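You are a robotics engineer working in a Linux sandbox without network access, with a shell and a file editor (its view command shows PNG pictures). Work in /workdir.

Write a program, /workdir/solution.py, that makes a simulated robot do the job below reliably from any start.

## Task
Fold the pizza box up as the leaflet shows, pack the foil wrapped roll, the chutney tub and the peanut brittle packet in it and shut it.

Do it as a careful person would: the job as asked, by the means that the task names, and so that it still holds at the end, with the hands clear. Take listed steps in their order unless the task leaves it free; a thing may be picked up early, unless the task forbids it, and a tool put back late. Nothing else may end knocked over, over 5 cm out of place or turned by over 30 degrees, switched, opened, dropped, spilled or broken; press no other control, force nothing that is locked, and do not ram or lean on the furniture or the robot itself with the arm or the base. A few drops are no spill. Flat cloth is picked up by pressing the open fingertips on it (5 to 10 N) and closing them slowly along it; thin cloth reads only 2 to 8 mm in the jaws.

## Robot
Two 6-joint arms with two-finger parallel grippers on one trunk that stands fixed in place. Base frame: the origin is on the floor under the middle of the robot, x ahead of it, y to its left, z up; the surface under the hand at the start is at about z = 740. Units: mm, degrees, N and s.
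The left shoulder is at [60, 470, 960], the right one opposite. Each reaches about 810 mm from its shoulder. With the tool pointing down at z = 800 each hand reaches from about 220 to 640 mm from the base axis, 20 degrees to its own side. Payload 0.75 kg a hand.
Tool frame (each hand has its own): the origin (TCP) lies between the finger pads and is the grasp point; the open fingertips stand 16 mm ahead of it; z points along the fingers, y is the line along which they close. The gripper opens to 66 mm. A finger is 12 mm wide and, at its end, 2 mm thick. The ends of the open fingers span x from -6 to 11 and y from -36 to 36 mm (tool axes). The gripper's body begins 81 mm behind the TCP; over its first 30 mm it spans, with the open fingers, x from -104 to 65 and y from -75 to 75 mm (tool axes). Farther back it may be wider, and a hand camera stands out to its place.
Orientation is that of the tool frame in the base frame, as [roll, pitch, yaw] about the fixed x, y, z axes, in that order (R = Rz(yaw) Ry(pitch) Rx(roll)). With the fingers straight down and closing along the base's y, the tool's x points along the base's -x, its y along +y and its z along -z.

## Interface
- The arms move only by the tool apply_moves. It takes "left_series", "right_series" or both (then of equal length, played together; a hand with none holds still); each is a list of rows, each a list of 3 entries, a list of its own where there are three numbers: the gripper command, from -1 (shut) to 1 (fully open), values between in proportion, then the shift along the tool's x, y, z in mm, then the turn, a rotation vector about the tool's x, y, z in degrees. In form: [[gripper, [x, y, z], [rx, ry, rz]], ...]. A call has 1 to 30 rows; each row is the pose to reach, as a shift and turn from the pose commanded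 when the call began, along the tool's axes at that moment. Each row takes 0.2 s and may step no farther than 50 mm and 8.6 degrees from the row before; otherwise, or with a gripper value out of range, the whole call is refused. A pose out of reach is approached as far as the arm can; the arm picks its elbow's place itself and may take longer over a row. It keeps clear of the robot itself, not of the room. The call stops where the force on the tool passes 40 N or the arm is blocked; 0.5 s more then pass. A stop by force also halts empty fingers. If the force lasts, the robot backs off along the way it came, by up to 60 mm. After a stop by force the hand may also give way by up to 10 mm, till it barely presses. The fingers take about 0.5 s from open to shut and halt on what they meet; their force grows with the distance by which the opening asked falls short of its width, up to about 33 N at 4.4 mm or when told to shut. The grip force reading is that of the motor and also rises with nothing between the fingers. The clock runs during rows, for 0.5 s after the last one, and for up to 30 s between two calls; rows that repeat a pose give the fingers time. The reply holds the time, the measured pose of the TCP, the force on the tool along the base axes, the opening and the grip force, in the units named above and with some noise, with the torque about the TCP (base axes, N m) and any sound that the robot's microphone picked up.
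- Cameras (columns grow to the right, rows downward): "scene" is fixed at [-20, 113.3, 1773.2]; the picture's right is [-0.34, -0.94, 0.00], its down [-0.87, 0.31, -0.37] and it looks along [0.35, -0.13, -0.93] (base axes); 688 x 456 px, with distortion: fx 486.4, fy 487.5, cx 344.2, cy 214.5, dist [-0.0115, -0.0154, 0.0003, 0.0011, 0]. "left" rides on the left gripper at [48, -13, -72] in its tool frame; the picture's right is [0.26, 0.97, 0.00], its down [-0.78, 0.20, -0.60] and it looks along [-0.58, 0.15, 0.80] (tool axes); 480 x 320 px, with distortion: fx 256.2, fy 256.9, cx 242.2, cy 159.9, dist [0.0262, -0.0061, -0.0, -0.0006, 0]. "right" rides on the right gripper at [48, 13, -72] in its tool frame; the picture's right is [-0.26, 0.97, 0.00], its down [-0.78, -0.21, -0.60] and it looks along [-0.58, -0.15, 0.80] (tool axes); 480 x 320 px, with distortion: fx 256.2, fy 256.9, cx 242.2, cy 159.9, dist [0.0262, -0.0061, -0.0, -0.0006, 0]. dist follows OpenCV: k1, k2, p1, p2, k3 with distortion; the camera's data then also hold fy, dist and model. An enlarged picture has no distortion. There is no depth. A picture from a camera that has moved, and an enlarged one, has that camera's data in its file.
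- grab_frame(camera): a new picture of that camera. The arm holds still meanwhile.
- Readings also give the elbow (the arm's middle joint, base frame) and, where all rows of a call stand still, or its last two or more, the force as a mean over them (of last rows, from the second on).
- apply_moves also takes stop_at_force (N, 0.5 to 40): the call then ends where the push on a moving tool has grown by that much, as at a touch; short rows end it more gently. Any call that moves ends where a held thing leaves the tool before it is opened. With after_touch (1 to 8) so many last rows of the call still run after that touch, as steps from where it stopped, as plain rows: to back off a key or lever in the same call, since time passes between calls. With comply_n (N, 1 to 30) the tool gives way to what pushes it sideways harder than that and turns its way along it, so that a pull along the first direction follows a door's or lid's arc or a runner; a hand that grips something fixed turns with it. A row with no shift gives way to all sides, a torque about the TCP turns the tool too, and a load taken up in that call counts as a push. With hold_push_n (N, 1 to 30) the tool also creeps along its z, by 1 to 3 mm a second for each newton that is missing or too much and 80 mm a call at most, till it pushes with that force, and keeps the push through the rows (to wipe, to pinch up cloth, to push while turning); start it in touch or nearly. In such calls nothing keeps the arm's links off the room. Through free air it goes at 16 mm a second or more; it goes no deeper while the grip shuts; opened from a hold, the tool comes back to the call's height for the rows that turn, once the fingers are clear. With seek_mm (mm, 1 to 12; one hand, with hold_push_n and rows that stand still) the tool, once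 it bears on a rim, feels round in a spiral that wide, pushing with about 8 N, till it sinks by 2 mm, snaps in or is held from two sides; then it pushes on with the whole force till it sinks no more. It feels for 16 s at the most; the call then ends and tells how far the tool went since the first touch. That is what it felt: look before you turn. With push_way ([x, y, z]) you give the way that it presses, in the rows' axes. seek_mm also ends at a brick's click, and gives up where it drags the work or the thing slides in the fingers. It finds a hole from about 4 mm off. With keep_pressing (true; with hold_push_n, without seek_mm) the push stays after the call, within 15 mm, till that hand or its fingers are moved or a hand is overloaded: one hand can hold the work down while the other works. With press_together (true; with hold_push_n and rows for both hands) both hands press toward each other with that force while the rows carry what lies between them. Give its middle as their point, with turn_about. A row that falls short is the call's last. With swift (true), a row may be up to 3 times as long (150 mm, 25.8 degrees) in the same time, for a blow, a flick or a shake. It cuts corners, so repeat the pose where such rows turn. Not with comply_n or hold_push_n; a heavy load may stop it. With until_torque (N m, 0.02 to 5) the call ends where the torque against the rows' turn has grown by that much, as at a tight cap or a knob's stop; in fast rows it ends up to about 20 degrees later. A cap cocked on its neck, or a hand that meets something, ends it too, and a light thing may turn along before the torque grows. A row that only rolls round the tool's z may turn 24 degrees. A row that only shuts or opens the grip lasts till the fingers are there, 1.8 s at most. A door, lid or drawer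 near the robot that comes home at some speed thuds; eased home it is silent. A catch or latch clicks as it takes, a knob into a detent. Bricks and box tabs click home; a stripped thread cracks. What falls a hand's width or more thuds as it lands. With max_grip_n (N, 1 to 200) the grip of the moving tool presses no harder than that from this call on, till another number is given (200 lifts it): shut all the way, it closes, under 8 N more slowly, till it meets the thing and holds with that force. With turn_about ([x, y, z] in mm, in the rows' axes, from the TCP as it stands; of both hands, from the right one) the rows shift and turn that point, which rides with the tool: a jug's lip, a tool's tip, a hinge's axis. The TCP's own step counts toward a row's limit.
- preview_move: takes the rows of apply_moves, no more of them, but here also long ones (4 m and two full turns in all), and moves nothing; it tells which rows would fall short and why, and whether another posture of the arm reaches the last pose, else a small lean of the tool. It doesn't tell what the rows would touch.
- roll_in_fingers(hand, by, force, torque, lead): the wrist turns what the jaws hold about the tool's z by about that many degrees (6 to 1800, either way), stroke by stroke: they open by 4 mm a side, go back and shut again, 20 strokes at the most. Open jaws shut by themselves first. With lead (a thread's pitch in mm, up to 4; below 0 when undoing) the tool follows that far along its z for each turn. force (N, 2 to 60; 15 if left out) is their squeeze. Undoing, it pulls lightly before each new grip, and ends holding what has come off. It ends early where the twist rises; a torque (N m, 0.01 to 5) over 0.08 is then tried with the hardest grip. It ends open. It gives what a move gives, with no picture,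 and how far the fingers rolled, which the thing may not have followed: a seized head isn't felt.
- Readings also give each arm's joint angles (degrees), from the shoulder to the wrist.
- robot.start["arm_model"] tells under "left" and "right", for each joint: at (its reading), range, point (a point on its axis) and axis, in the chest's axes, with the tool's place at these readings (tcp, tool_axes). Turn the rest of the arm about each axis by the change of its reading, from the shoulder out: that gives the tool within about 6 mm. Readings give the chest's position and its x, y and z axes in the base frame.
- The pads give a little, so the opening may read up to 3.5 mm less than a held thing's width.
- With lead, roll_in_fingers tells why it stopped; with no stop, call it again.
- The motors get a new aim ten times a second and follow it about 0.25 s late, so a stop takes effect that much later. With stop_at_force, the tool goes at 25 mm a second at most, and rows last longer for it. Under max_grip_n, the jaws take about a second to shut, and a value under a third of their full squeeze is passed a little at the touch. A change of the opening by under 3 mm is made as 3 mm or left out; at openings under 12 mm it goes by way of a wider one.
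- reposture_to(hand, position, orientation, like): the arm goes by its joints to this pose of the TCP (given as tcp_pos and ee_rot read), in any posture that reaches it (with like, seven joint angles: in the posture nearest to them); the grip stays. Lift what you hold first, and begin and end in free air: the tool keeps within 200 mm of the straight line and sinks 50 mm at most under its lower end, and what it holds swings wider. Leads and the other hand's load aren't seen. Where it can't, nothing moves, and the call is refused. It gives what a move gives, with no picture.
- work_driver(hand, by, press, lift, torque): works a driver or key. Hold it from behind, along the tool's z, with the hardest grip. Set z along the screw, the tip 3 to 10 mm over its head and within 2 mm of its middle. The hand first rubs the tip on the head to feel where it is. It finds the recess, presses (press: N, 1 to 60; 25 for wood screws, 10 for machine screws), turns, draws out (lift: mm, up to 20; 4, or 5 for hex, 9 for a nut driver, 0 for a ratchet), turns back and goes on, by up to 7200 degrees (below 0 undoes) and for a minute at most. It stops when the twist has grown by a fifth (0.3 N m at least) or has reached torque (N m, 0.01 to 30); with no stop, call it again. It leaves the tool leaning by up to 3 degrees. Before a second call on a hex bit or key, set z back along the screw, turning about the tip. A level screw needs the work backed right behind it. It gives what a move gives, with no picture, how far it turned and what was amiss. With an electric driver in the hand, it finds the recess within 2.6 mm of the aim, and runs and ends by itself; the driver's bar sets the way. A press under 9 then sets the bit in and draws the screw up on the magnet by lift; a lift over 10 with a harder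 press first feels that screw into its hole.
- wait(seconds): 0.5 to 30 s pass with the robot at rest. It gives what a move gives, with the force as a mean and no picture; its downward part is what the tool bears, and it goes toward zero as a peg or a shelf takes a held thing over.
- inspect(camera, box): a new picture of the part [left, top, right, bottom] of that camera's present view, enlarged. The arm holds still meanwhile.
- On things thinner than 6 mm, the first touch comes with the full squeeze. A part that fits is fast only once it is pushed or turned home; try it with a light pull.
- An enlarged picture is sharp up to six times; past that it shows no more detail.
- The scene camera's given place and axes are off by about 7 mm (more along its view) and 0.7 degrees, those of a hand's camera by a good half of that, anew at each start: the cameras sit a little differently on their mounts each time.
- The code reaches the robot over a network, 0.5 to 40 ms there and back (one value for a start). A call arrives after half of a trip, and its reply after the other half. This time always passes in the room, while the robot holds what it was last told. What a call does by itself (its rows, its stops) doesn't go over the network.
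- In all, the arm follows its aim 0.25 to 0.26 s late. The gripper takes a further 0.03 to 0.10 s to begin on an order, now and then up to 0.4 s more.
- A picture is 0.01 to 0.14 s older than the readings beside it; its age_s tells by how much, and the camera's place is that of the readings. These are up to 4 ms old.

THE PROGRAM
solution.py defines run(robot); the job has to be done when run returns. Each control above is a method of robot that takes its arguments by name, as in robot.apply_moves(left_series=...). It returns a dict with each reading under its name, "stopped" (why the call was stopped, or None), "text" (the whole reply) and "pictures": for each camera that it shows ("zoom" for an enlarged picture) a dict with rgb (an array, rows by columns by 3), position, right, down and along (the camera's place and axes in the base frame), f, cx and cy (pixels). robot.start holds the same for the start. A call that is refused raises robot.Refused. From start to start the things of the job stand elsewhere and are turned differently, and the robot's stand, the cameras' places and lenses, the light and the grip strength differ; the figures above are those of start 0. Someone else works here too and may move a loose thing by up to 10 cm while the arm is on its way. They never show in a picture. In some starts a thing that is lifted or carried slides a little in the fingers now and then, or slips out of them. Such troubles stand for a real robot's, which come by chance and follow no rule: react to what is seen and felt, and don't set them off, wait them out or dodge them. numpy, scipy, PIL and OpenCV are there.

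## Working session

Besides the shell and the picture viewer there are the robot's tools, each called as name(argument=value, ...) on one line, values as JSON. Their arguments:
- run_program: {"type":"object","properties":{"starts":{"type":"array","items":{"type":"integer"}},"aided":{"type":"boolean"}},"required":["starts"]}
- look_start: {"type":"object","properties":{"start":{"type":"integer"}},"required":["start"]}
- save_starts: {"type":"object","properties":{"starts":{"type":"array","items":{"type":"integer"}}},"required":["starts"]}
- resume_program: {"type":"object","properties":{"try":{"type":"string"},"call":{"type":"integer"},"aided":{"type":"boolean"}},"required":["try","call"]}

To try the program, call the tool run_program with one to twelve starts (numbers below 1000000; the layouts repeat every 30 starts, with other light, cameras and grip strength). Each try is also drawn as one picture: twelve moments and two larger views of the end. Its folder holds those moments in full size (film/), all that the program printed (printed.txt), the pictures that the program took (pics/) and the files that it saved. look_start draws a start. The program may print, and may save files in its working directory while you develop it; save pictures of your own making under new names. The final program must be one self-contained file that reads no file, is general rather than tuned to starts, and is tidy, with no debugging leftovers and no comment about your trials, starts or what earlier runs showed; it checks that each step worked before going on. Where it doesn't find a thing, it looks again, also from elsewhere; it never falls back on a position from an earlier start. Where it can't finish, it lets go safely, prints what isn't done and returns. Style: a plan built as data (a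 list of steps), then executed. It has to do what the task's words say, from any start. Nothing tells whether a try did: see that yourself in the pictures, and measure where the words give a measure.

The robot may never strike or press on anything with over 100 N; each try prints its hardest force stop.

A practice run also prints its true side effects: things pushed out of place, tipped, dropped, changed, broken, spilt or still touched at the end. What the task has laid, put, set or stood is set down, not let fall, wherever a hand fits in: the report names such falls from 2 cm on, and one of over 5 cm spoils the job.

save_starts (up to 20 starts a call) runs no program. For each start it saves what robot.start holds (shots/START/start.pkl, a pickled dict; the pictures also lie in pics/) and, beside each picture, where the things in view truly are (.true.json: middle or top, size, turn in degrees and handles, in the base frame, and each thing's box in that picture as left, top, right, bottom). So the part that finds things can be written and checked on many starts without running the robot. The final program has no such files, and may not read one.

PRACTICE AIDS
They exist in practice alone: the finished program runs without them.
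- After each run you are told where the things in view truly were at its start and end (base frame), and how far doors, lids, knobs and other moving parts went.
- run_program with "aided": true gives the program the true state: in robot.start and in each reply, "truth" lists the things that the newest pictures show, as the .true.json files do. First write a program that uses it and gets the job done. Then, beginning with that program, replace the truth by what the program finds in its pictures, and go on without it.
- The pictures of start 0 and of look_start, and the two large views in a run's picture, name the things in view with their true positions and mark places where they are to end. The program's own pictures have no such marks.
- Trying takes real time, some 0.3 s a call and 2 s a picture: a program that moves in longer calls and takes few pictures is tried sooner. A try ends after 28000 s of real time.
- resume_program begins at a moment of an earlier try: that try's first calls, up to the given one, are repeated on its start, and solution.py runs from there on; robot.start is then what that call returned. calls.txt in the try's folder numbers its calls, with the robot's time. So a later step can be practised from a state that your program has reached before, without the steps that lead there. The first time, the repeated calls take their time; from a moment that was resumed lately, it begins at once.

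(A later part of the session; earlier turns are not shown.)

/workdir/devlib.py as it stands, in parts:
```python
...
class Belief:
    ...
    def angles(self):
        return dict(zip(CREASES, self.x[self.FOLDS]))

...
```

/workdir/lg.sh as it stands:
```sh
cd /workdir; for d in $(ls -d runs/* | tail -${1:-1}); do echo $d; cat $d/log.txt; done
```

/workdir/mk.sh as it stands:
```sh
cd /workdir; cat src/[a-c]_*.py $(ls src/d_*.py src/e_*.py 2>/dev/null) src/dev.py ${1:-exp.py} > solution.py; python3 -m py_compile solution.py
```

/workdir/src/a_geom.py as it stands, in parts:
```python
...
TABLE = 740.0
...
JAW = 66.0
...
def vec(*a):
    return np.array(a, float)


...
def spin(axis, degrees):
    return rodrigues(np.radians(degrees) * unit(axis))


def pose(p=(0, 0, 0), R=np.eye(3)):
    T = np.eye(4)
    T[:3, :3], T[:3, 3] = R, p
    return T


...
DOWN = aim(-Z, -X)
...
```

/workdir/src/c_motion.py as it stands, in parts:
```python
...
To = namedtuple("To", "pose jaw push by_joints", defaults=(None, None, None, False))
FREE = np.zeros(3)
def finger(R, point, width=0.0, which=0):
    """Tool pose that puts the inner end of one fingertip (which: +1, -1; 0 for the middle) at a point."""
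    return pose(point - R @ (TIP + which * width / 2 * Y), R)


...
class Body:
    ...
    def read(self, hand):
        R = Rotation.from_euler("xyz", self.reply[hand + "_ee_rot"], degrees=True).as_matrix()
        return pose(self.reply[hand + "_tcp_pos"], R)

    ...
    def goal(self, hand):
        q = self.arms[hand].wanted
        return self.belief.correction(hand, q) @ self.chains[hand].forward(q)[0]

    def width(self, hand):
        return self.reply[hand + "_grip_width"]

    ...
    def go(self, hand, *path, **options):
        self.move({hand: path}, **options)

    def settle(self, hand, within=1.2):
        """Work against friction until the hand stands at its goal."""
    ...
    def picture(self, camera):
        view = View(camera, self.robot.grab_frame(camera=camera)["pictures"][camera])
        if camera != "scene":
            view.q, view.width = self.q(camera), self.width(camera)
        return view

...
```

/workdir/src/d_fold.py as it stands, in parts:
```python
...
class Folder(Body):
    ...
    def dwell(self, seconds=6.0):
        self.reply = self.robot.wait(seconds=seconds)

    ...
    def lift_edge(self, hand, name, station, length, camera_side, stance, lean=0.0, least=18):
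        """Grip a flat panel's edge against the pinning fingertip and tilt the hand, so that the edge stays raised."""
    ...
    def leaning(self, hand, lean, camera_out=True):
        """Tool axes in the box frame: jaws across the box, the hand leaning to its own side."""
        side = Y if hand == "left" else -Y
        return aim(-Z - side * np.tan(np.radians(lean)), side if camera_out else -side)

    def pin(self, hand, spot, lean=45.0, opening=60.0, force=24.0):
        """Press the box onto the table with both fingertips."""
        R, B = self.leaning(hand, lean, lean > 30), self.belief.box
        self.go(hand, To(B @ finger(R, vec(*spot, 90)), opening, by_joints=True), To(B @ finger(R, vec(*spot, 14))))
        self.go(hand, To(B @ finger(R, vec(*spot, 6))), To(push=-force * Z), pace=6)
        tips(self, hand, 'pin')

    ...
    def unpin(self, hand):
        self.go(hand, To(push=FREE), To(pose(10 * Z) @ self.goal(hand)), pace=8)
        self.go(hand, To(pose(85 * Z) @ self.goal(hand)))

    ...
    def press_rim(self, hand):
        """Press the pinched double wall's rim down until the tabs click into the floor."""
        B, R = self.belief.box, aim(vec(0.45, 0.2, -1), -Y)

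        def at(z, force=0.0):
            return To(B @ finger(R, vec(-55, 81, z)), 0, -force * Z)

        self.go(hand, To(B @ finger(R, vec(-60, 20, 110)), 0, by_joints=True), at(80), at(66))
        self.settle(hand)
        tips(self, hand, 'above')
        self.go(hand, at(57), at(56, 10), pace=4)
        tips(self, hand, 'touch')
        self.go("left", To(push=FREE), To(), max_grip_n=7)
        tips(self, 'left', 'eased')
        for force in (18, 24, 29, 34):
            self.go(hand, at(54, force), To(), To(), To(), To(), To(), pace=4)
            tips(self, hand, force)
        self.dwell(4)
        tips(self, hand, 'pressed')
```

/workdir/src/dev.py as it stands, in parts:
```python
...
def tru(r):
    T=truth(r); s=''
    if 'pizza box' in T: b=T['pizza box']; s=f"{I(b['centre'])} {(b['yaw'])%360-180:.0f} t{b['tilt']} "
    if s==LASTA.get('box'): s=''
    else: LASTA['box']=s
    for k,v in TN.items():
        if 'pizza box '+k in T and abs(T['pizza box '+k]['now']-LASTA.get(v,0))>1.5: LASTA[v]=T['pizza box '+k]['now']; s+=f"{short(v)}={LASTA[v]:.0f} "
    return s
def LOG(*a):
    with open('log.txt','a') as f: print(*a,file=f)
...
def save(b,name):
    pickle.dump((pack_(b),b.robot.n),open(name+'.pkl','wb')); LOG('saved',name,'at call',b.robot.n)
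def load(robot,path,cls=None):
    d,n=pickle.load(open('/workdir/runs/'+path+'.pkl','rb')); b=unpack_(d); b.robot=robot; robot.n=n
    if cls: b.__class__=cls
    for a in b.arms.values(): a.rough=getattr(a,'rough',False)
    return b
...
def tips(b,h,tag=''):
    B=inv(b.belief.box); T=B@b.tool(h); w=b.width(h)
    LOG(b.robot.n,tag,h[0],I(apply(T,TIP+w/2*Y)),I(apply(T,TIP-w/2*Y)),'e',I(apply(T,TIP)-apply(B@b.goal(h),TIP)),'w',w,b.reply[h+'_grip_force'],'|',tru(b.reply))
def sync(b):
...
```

resume_program(try="051_start28", call=166, aided=true)

```text
start 28: the program ran to its end; ended at 447 s after 35 calls; force stops 0; side effects: none; picture: runs/055_start28/film.png
truly, at the start (base frame, mm): pizza box middle [367.0, -97.0, 741.0], turned -177.0 degrees; foil wrapped roll middle [512.0, 101.0, 752.0], turned -179.0 degrees; pizza box inside top [367.0, -99.0, 743.0], turned -177.0 degrees; chutney tub middle [312.0, 158.0, 752.0], turned 116.0 degrees; peanut brittle packet middle [435.0, 197.0, 749.0], turned -162.0 degrees; pizza box right side middle [260.0, -103.0, 741.0], turned to -0.0 degrees (shut 90.0, open 0.0); pizza box back wall middle [374.0, -209.0, 741.0], turned to -0.0 degrees (shut 90.0, open 0.0); pizza box right back ear middle [267.0, -215.0, 741.0], turned to 0.0 degrees (shut 90.0, open 0.0); pizza box front wall middle [361.0, 15.0, 741.0], turned to -0.0 degrees (shut 90.0, open 0.0); pizza box left side middle [474.0, -91.0, 741.0], turned to -0.0 degrees (shut 90.0, open 0.0); pizza box right front ear middle [254.0, 9.0, 741.0], turned to -0.0 degrees (shut 90.0, open 0.0); pizza box wall top middle [359.0, 44.0, 741.0], turned to -0.0 degrees (shut 90.0, open 0.0); pizza box left back ear middle [480.0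, -202.0, 741.0], turned to 0.0 degrees (shut 90.0, open 0.0); pizza box inner wall middle [357.0, 73.0, 741.0], turned to -0.0 degrees (shut 90.0, open 0.0); pizza box lid middle [380.0, -316.0, 741.0], turned to 0.0 degrees (shut 90.0, open 0.0); pizza box left front ear middle [467.0, 22.0, 741.0], turned to -0.0 degrees (shut 90.0, open 0.0)
truly, at the end (base frame, mm): pizza box middle [360.0, -107.0, 742.0], turned -179.0 degrees; foil wrapped roll middle [512.0, 101.0, 752.0], turned -179.0 degrees; pizza box inside top [360.0, -109.0, 743.0], turned -179.0 degrees; chutney tub middle [312.0, 158.0, 752.0], turned 116.0 degrees; peanut brittle packet middle [435.0, 197.0, 749.0], turned -162.0 degrees; pizza box inner wall middle [359.0, -15.0, 793.0], turned to 82.6 degrees (shut 90.0, open 0.0); pizza box wall top middle [358.0, 10.0, 786.0], turned to 34.8 degrees (shut 90.0, open 0.0); pizza box front wall middle [359.0, -5.0, 762.0], turned to 53.7 degrees (shut 90.0, open 0.0); pizza box right front ear middle [305.0, -22.0, 768.0], turned to 85.3 degrees (shut 90.0, open 0.0); pizza box left side middle [443.0, -106.0, 767.0], turned to 87.0 degrees (shut 90.0, open 0.0); pizza box right side middle [277.0, -108.0, 767.0], turned to 87.1 degrees (shut 90.0, open 0.0); pizza box left back ear middle [416.0, -192.0, 768.0], turned to 84.8 degrees (shut 90.0, open 0.0); pizza box right back ear middle [307.0, -194.0, 768.0], turned to 84.3 degrees (shut 90.0, open 0.0); pizza box back wall middle [362.0, -219.0, 742.0], turned to -0.0 degrees (shut 90.0, open 0.0); pizza box lid middle [364.0, -326.0, 741.0], turned to 0.0 degrees (shut 90.0, open 0.0); pizza box left lid wing middle [461.0, -328.0, 742.0], turned to 0.0 degrees (shut 90.0, open 0.0)
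truly, parts that move: pizza box right side turns from 90 (shut) to 0 (open) degrees: -0 at the start, -0 to 91.2 on the way, 87.1 at the end; pizza box back wall turns from 90 (shut) to 0 (open) degrees: -0 at the start, -0.9 to 0.1 on the way, -0 at the end; pizza box right back ear turns from 90 (shut) to 0 (open) degrees: 0 at the start, 0 to 87.9 on the way, 84.3 at the end; pizza box front wall turns from 90 (shut) to 0 (open) degrees: -0 at the start, -0 to 90.6 on the way, 53.7 at the end; pizza box left side turns from 90 (shut) to 0 (open) degrees: -0 at the start, -0 to 90.5 on the way, 87 at the end; pizza box right front ear turns from 90 (shut) to 0 (open) degrees: -0 at the start, -0 to 90.2 on the way, 85.3 at the end; pizza box wall top turns from 90 (shut) to 0 (open) degrees: -0 at the start, -0 to 68.5 on the way, 34.8 at the end; pizza box left back ear turns from 90 (shut) to 0 (open) degrees: 0 at the start, 0 to 89 on the way, 84.8 at the end
```

```bash
sh /workdir/lg.sh
```

```text
runs/055_start28
173 hold r 24,-63,42 -21,-62,42 e 2,-2,-3 w 44.3 0.1 | 361,-104,741 1 t0 ns=90 fs=89 front=48 inner=89 nfe=87 ffe=86 nbe=84 fbe=85 
174 up l 28,89,39 28,44,84 e 3,2,-1 w 64.0 0.4 | front=87 nfe=90 ffe=89 
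176 (3, 85, 36, 0) l 27,89,35 27,51,61 e 2,1,-1 w 45.8 0.5 | 361,-106,742 1 t0 front=84 inner=91 
177 (5, 102, 33, 1) l 27,88,32 27,52,49 e 2,1,-1 w 39.9 0.0 | 361,-106,741 1 t0 top=3 inner=107 
178 (8, 120, 29, 3) l 27,88,29 27,57,38 e 2,1,0 w 32.1 0.5 | inner=125 
179 (12, 138, 24, 5) l 27,85,27 28,64,31 e 3,-2,3 w 21.4 1.8 | front=90 top=6 inner=141 
180 (25, 140, 20, 6) l 27,85,26 27,68,31 e 2,-4,7 w 17.6 14.1 | top=14 inner=139 
181 shut l 26,85,26 26,74,27 e 1,-4,8 w 11.3 28.1 | 361,-105,741 1 t0 top=40 inner=129 
182 shut l 26,86,25 26,78,26 e 1,-2,7 w 8.0 29.8 | fs=90 top=56 inner=123 
185 free l 26,86,25 26,78,25 e 1,-1,7 w 8.0 29.7 | 361,-105,742 1 t1 
saved pinched at call 185
190 above r -55,82,65 -55,82,65 e 0,1,-1 w 0.0 0.1 | 361,-105,742 1 t0 top=58 inner=121 
191 touch r -55,80,56 -55,80,56 e 0,-1,0 w 0.0 0.2 | 361,-105,742 1 t1 
192 eased l 27,85,28 27,77,28 e 2,-2,10 w 8.6 8.9 | 361,-106,744 1 t1 
193 18 r -55,80,56 -55,80,56 e 0,-1,2 w 0.0 0.1 | 360,-106,744 0 t1 
194 24 r -55,80,56 -55,80,56 e 0,-1,2 w 0.0 0.1 | 361,-106,743 0 t1 top=60 inner=119 
195 29 r -55,80,55 -55,80,55 e 0,-1,1 w 0.0 0.3 | 361,-106,743 1 t1 
196 34 r -55,79,55 -55,79,55 e 0,-2,1 w 0.0 0.1 | 361,-105,742 1 t0 top=63 inner=116 
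197 pressed r -55,79,55 -55,79,55 e 0,-2,1 w 0.0 0.1 | top=68 inner=112 
saved pressed at call 197
201 off l 24,98,88 24,68,88 e -1,-1,0 w 29.6 0.1 | 360,-107,742 1 t0 ns=87 fs=87 top=35 inner=83 
saved front at call 201
```

```bash
cd /workdir && python3 -c "
import pickle,numpy as np
c=pickle.load(open('runs/055_start28/calls.pkl','rb'))
for i,(n,kw,r) in enumerate(c[23:31]): print(r['right_contact_force'],r['left_contact_force'])
"; cat > exp.py <<'EOF'

def main(robot):
    b=load(robot,'055_start28/pressed',Folder); bel=b.belief; h='right'
    def rep(tag): tips(b,h,tag); LOG('   ',b.reply['right_contact_force'],b.reply['left_contact_force'],b.width('left'),b.reply['left_grip_force'])
    b.go('left',To(jaw=10),To(),To(),To(),max_grip_n=200); rep('w10')
    b.dwell(4); rep('dw')
    for i in range(3):
        F=np.linalg.norm(b.reply['right_contact_force']); p=-b.arms[h].push[2]
        b.go(h,To(push=-(p+np.clip(36.5-F,0,4))*Z),To(),To(),pace=4); rep(round(p))
        b.dwell(5); rep('dw')
    save(b,'pressed')
    b.picture('right'); b.picture('left')
    b.unpin('right'); b.go('left',To(jaw=30),To(),To(pose(70*Z)@b.goal('left'))); b.picture('scene'); tips(b,h,'off')
    save(b,'front')
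EOF
sh mk.sh
```

```text
[5.0, 12.4, -5.6] [-2.0, 3.3, 3.6]
[-0.2, 4.3, 7.9] [-1.6, 3.0, 3.5]
[1.1, 4.4, 5.8] [4.8, -7.7, -0.7]
[0.1, 3.9, 17.8] [4.3, -5.4, -3.3]
[-0.5, -1.2, 20.8] [4.1, -5.3, -2.3]
[-0.2, 3.0, 26.5] [2.9, -3.6, -4.6]
[-1.3, -0.6, 31.9] [1.7, -2.7, -3.4]
[-0.6, -1.7, 29.4] [2.1, -1.9, -4.3]
```

resume_program(try="055_start28", call=197, aided=true)

```text
start 28: the program ran to its end; ended at 474 s after 14 calls; force stops 0; side effects: none; picture: runs/056_start28/film.png
truly, at the start (base frame, mm): pizza box middle [367.0, -97.0, 741.0], turned -177.0 degrees; foil wrapped roll middle [512.0, 101.0, 752.0], turned -179.0 degrees; pizza box inside top [367.0, -99.0, 743.0], turned -177.0 degrees; chutney tub middle [312.0, 158.0, 752.0], turned 116.0 degrees; peanut brittle packet middle [435.0, 197.0, 749.0], turned -162.0 degrees; pizza box right side middle [260.0, -103.0, 741.0], turned to -0.0 degrees (shut 90.0, open 0.0); pizza box back wall middle [374.0, -209.0, 741.0], turned to -0.0 degrees (shut 90.0, open 0.0); pizza box right back ear middle [267.0, -215.0, 741.0], turned to 0.0 degrees (shut 90.0, open 0.0); pizza box front wall middle [361.0, 15.0, 741.0], turned to -0.0 degrees (shut 90.0, open 0.0); pizza box left side middle [474.0, -91.0, 741.0], turned to -0.0 degrees (shut 90.0, open 0.0); pizza box right front ear middle [254.0, 9.0, 741.0], turned to -0.0 degrees (shut 90.0, open 0.0); pizza box wall top middle [359.0, 44.0, 741.0], turned to -0.0 degrees (shut 90.0, open 0.0); pizza box left back ear middle [480.0, -202.0, 741.0], turned to 0.0 degrees (shut 90.0, open 0.0); pizza box inner wall middle [357.0, 73.0, 741.0], turned to -0.0 degrees (shut 90.0, open 0.0); pizza box lid middle [380.0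, -316.0, 741.0], turned to 0.0 degrees (shut 90.0, open 0.0); pizza box left front ear middle [467.0, 22.0, 741.0], turned to -0.0 degrees (shut 90.0, open 0.0)
truly, at the end (base frame, mm): pizza box middle [360.0, -107.0, 741.0], turned -180.0 degrees; foil wrapped roll middle [512.0, 101.0, 752.0], turned -179.0 degrees; pizza box inside top [360.0, -109.0, 743.0], turned -180.0 degrees; chutney tub middle [312.0, 158.0, 752.0], turned 116.0 degrees; peanut brittle packet middle [435.0, 197.0, 749.0], turned -162.0 degrees; pizza box wall top middle [359.0, -23.0, 792.0], turned to 92.4 degrees (shut 90.0, open 0.0); pizza box front wall middle [359.0, -20.0, 767.0], turned to 89.5 degrees (shut 90.0, open 0.0); pizza box inner wall middle [359.0, -27.0, 767.0], turned to 86.7 degrees (shut 90.0, open 0.0); pizza box right front ear middle [307.0, -24.0, 767.0], turned to 89.6 degrees (shut 90.0, open 0.0); pizza box left side middle [442.0, -106.0, 767.0], turned to 89.7 degrees (shut 90.0, open 0.0); pizza box right side middle [278.0, -107.0, 767.0], turned to 89.7 degrees (shut 90.0, open 0.0); pizza box left back ear middle [414.0, -192.0, 767.0], turned to 84.8 degrees (shut 90.0, open 0.0); pizza box right back ear middle [307.0, -193.0, 767.0], turned to 84.3 degrees (shut 90.0, open 0.0); pizza box back wall middle [361.0, -219.0, 741.0], turned to -0.0 degrees (shut 90.0, open 0.0); pizza box lid middle [362.0, -326.0, 741.0], turned to 0.0 degrees (shut 90.0, open 0.0); pizza box left lid wing middle [458.0, -329.0, 742.0], turned to 0.0 degrees (shut 90.0, open 0.0)
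truly, parts that move: pizza box right side turns from 90 (shut) to 0 (open) degrees: -0 at the start, -0 to 91.2 on the way, 89.7 at the end; pizza box back wall turns from 90 (shut) to 0 (open) degrees: -0 at the start, -0.9 to 0.1 on the way, -0 at the end; pizza box right back ear turns from 90 (shut) to 0 (open) degrees: 0 at the start, 0 to 87.9 on the way, 84.3 at the end; pizza box front wall turns from 90 (shut) to 0 (open) degrees: -0 at the start, -0 to 90.6 on the way, 89.5 at the end; pizza box left side turns from 90 (shut) to 0 (open) degrees: -0 at the start, -0 to 90.5 on the way, 89.7 at the end; pizza box right front ear turns from 90 (shut) to 0 (open) degrees: -0 at the start, -0 to 90.2 on the way, 89.6 at the end; pizza box wall top turns from 90 (shut) to 0 (open) degrees: -0 at the start, -0 to 93.9 on the way, 92.4 at the end; pizza box left back ear turns from 90 (shut) to 0 (open) degrees: 0 at the start, 0 to 89 on the way, 84.8 at the end
```

```bash
sh /workdir/lg.sh
```

```text
runs/056_start28
TEXT 198 ['heard: click, click']
198 w10 r -55,78,53 -55,78,53 e 0,-3,-1 w 0.0 0.0 | 361,-105,741 1 t0 ns=89 fs=89 front=90 top=82 inner=98 nfe=90 ffe=90 nbe=84 fbe=85 
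    [-1.2, -3.8, 29.8] [-10.7, 17.1, -1.1] 9.9 0.9
199 dw r -55,78,53 -55,78,53 e 0,-3,-1 w 0.0 0.0 | 360,-106,741 1 t0 top=85 inner=95 
    [-0.7, -3.2, 28.6] [3.1, -5.6, 0.6] 9.9 1.0
200 34 r -55,78,52 -55,78,52 e 0,-3,-2 w 0.0 0.0 | 
    [-0.2, -3.3, 29.9] [2.9, -3.4, 0.3] 9.9 0.6
201 dw r -54,78,52 -54,78,52 e 1,-3,-2 w 0.0 0.1 | top=91 inner=90 
    [0.5, -2.5, 30.9] [-1.3, 2.8, 0.1] 9.9 1.7
202 38 r -54,77,52 -54,77,52 e 1,-4,-2 w 0.0 0.2 | 
    [1.2, 1.0, 34.8] [-1.2, 2.7, 0.3] 9.9 1.2
203 dw r -54,77,52 -54,77,52 e 1,-4,-2 w 0.0 0.1 | top=94 inner=87 
    [0.2, 0.1, 36.0] [-1.5, 2.7, -0.2] 9.9 1.0
204 42 r -54,77,52 -54,77,52 e 1,-4,-2 w 0.0 0.1 | 
    [-2.1, -6.4, 34.4] [-1.2, 1.3, -0.6] 9.9 0.6
205 dw r -54,77,52 -54,77,52 e 1,-4,-2 w 0.0 0.0 | 
    [-1.3, -5.3, 36.7] [0.0, 1.4, -1.5] 9.9 0.3
saved pressed at call 205
211 off r -57,77,149 -57,77,149 e -2,-3,0 w 0.0 0.2 | 360,-107,741 0 t0 
saved front at call 211
```

```bash
cd /workdir
python3 - <<'EOF'
p='/workdir/src/d_fold.py'; s=open(p).read()
s=s.replace('''    def pin(self, hand, spot, lean=45.0, opening=60.0, force=24.0):
        """Press the box onto the table with both fingertips."""
        R, B = self.leaning(hand, lean, lean > 30), self.belief.box''','''    def pin(self, hand, spot, lean=45.0, opening=60.0, force=24.0):
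        """Press the box onto the table with both fingertips."""
        R, B = self.leaning(hand, lean, lean > 42), self.belief.box''')
s=s.replace('''        self.go("left", To(push=FREE), To(), max_grip_n=7)
''','''        self.go("left", To(jaw=10), To(), To(), To())
''')
s+='''
    def slide_by_front(self, hand, target):
        """Take the box by its front wall and slide it to a pose."""
        B, grip = self.belief.box, finger(DOWN, vec(0, 83.2, 28))
        self.go(hand, To(B @ pose(60 * Z) @ grip, 34, by_joints=True), To(B @ grip))
        self.settle(hand)
        self.go(hand, To(jaw=0), To(), To(), max_grip_n=20)
        self.go(hand, To(target @ grip), pace=12)
        self.settle(hand)
        self.go(hand, To(jaw=34), To(), To(target @ pose(60 * Z) @ grip))
'''
open(p,'w').write(s)
p='/workdir/src/dev.py'; s=open(p).read()
s+='''def look(b,tag=''):
    b.picture('scene'); sync(b); LOG(b.robot.n,'look',tag,tru(b.reply))
def aside(b,h):
    s=1 if h=='left' else -1
    b.go(h,To(pose([330,330*s if s>0 else -480,960],spin(Z,-90*s)@DOWN if 0 else DOWN),JAW,FREE,True))
'''
open(p,'w').write(s)
EOF
cat > exp.py <<'EOF'

def main(robot):
    b=load(robot,'056_start28/front',Folder); bel=b.belief; h='right'
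    aside(b,'right'); look(b)
    b.slide_by_front('left',pose([365,45,TABLE])); aside(b,'left'); look(b,'slid')
    save(b,'slid')
    for name,st,L,cam in (('near wing',-240,42.6,-Y),('far wing',-240,42.6,-Y),('flap',0,43,-X)):
        for i in range(4):
            b.lift_edge(h,name,st,L,cam,9); look(b,name)
            if bel.angles[name]>10: break
    save(b,'lifted')
EOF
sh mk.sh
```

```text
(no output)
```

resume_program(try="056_start28", call=211, aided=true)

```text
start 28: the program ran to its end; ended at 493 s after 15 calls; force stops 1, the hardest at 57 N; side effects: snack box right side is still touched; picture: runs/057_start28/film.png
truly, at the start (base frame, mm): pizza box middle [367.0, -97.0, 741.0], turned -177.0 degrees; foil wrapped roll middle [512.0, 101.0, 752.0], turned -179.0 degrees; pizza box inside top [367.0, -99.0, 743.0], turned -177.0 degrees; chutney tub middle [312.0, 158.0, 752.0], turned 116.0 degrees; peanut brittle packet middle [435.0, 197.0, 749.0], turned -162.0 degrees; pizza box right side middle [260.0, -103.0, 741.0], turned to -0.0 degrees (shut 90.0, open 0.0); pizza box back wall middle [374.0, -209.0, 741.0], turned to -0.0 degrees (shut 90.0, open 0.0); pizza box right back ear middle [267.0, -215.0, 741.0], turned to 0.0 degrees (shut 90.0, open 0.0); pizza box front wall middle [361.0, 15.0, 741.0], turned to -0.0 degrees (shut 90.0, open 0.0); pizza box left side middle [474.0, -91.0, 741.0], turned to -0.0 degrees (shut 90.0, open 0.0); pizza box right front ear middle [254.0, 9.0, 741.0], turned to -0.0 degrees (shut 90.0, open 0.0); pizza box wall top middle [359.0, 44.0, 741.0], turned to -0.0 degrees (shut 90.0, open 0.0); pizza box left back ear middle [480.0, -202.0, 741.0], turned to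 0.0 degrees (shut 90.0, open 0.0); pizza box inner wall middle [357.0, 73.0, 741.0], turned to -0.0 degrees (shut 90.0, open 0.0); pizza box lid middle [380.0, -316.0, 741.0], turned to 0.0 degrees (shut 90.0, open 0.0); pizza box left front ear middle [467.0, 22.0, 741.0], turned to -0.0 degrees (shut 90.0, open 0.0)
truly, at the end (base frame, mm): pizza box middle [361.0, -105.0, 742.0], turned -179.0 degrees; foil wrapped roll middle [512.0, 101.0, 752.0], turned -179.0 degrees; pizza box inside top [361.0, -107.0, 743.0], turned -179.0 degrees; chutney tub middle [312.0, 158.0, 752.0], turned 116.0 degrees; peanut brittle packet middle [435.0, 197.0, 749.0], turned -162.0 degrees; pizza box right front ear middle [308.0, -22.0, 766.0], turned to 89.6 degrees (shut 90.0, open 0.0); pizza box right side middle [280.0, -106.0, 767.0], turned to 91.5 degrees (shut 90.0, open 0.0); pizza box wall top middle [360.0, -21.0, 792.0], turned to 92.3 degrees (shut 90.0, open 0.0); pizza box inner wall middle [360.0, -25.0, 767.0], turned to 86.9 degrees (shut 90.0, open 0.0); pizza box front wall middle [360.0, -18.0, 767.0], turned to 89.5 degrees (shut 90.0, open 0.0); pizza box right back ear middle [310.0, -192.0, 766.0], turned to 84.3 degrees (shut 90.0, open 0.0); pizza box left side middle [443.0, -104.0, 767.0], turned to 89.7 degrees (shut 90.0, open 0.0); pizza box left back ear middle [416.0, -190.0, 767.0], turned to 84.8 degrees (shut 90.0, open 0.0); pizza box back wall middle [363.0, -217.0, 742.0], turned to 0.0 degrees (shut 90.0, open 0.0); pizza box right lid wing middle [268.0, -329.0, 742.0], turned to 0.1 degrees (shut 90.0, open 0.0); pizza box lid middle [365.0, -324.0, 742.0], turned to -0.0 degrees (shut 90.0, open 0.0)
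truly, parts that move: pizza box right side turns from 90 (shut) to 0 (open) degrees: -0 at the start, -0 to 91.5 on the way, 91.5 at the end; pizza box back wall turns from 90 (shut) to 0 (open) degrees: -0 at the start, -0.1 to -0 on the way, 0 at the end; pizza box right back ear turns from 90 (shut) to 0 (open) degrees: 0 at the start, 0 to 84.3 on the way, 84.3 at the end; pizza box front wall turns from 90 (shut) to 0 (open) degrees: -0 at the start, -0 to 90.5 on the way, 89.5 at the end; pizza box left side turns from 90 (shut) to 0 (open) degrees: -0 at the start, -0 to 90.5 on the way, 89.7 at the end; pizza box right front ear turns from 90 (shut) to 0 (open) degrees: -0 at the start, -0 to 89.6 on the way, 89.6 at the end; pizza box wall top turns from 90 (shut) to 0 (open) degrees: -0 at the start, -0 to 93.9 on the way, 92.3 at the end; pizza box left back ear turns from 90 (shut) to 0 (open) degrees: 0 at the start, 0 to 84.8 on the way, 84.8 at the end
```

```bash
sh /workdir/lg.sh
```

```text
runs/057_start28
213 look  360,-107,741 0 t0 ns=90 fs=90 front=90 top=92 inner=87 nbe=84 fbe=85 
225 look slid 
saved slid at call 225
STOP 226 stopped in row 14 (right hand): the force on the tool passed its limit at 57 N (the readings are from after the stop); the commanded pose is now the measured one
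Traceback (most recent call last):
  File "solution.py", line 989, in run
  File "solution.py", line 1029, in main
  File "solution.py", line 757, in lift_edge
  File "solution.py", line 732, in stand_astride
  File "solution.py", line 668, in go
  File "solution.py", line 631, in move
<run_path>.Trouble: stopped in row 14 (right hand): the force on the tool passed its limit at 57 N (the readings are from after the stop)
```

```bash
cd /workdir; ls; ls src; wc -l src/*.py; cat mk.sh lg.sh; cat exp.py
```

```text
__pycache__
devlib.py
exp.py
lg.sh
lib0.py
mk.sh
mont.py
pics
runs
shots
solution.py
src
start0
tmp
vis0.py
a_geom.py
b_vision.py
c_motion.py
d_fold.py
dev.py
  218 src/a_geom.py
  281 src/b_vision.py
  193 src/c_motion.py
  233 src/d_fold.py
   95 src/dev.py
 1020 total
cd /workdir; cat src/[a-c]_*.py $(ls src/d_*.py src/e_*.py 2>/dev/null) src/dev.py ${1:-exp.py} > solution.py; python3 -m py_compile solution.py
cd /workdir; for d in $(ls -d runs/* | tail -${1:-1}); do echo $d; cat $d/log.txt; done

def main(robot):
    b=load(robot,'056_start28/front',Folder); bel=b.belief; h='right'
    aside(b,'right'); look(b)
    b.slide_by_front('left',pose([365,45,TABLE])); aside(b,'left'); look(b,'slid')
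    save(b,'slid')
    for name,st,L,cam in (('near wing',-240,42.6,-Y),('far wing',-240,42.6,-Y),('flap',0,43,-X)):
        for i in range(4):
            b.lift_edge(h,name,st,L,cam,9); look(b,name)
            if bel.angles[name]>10: break
    save(b,'lifted')
```

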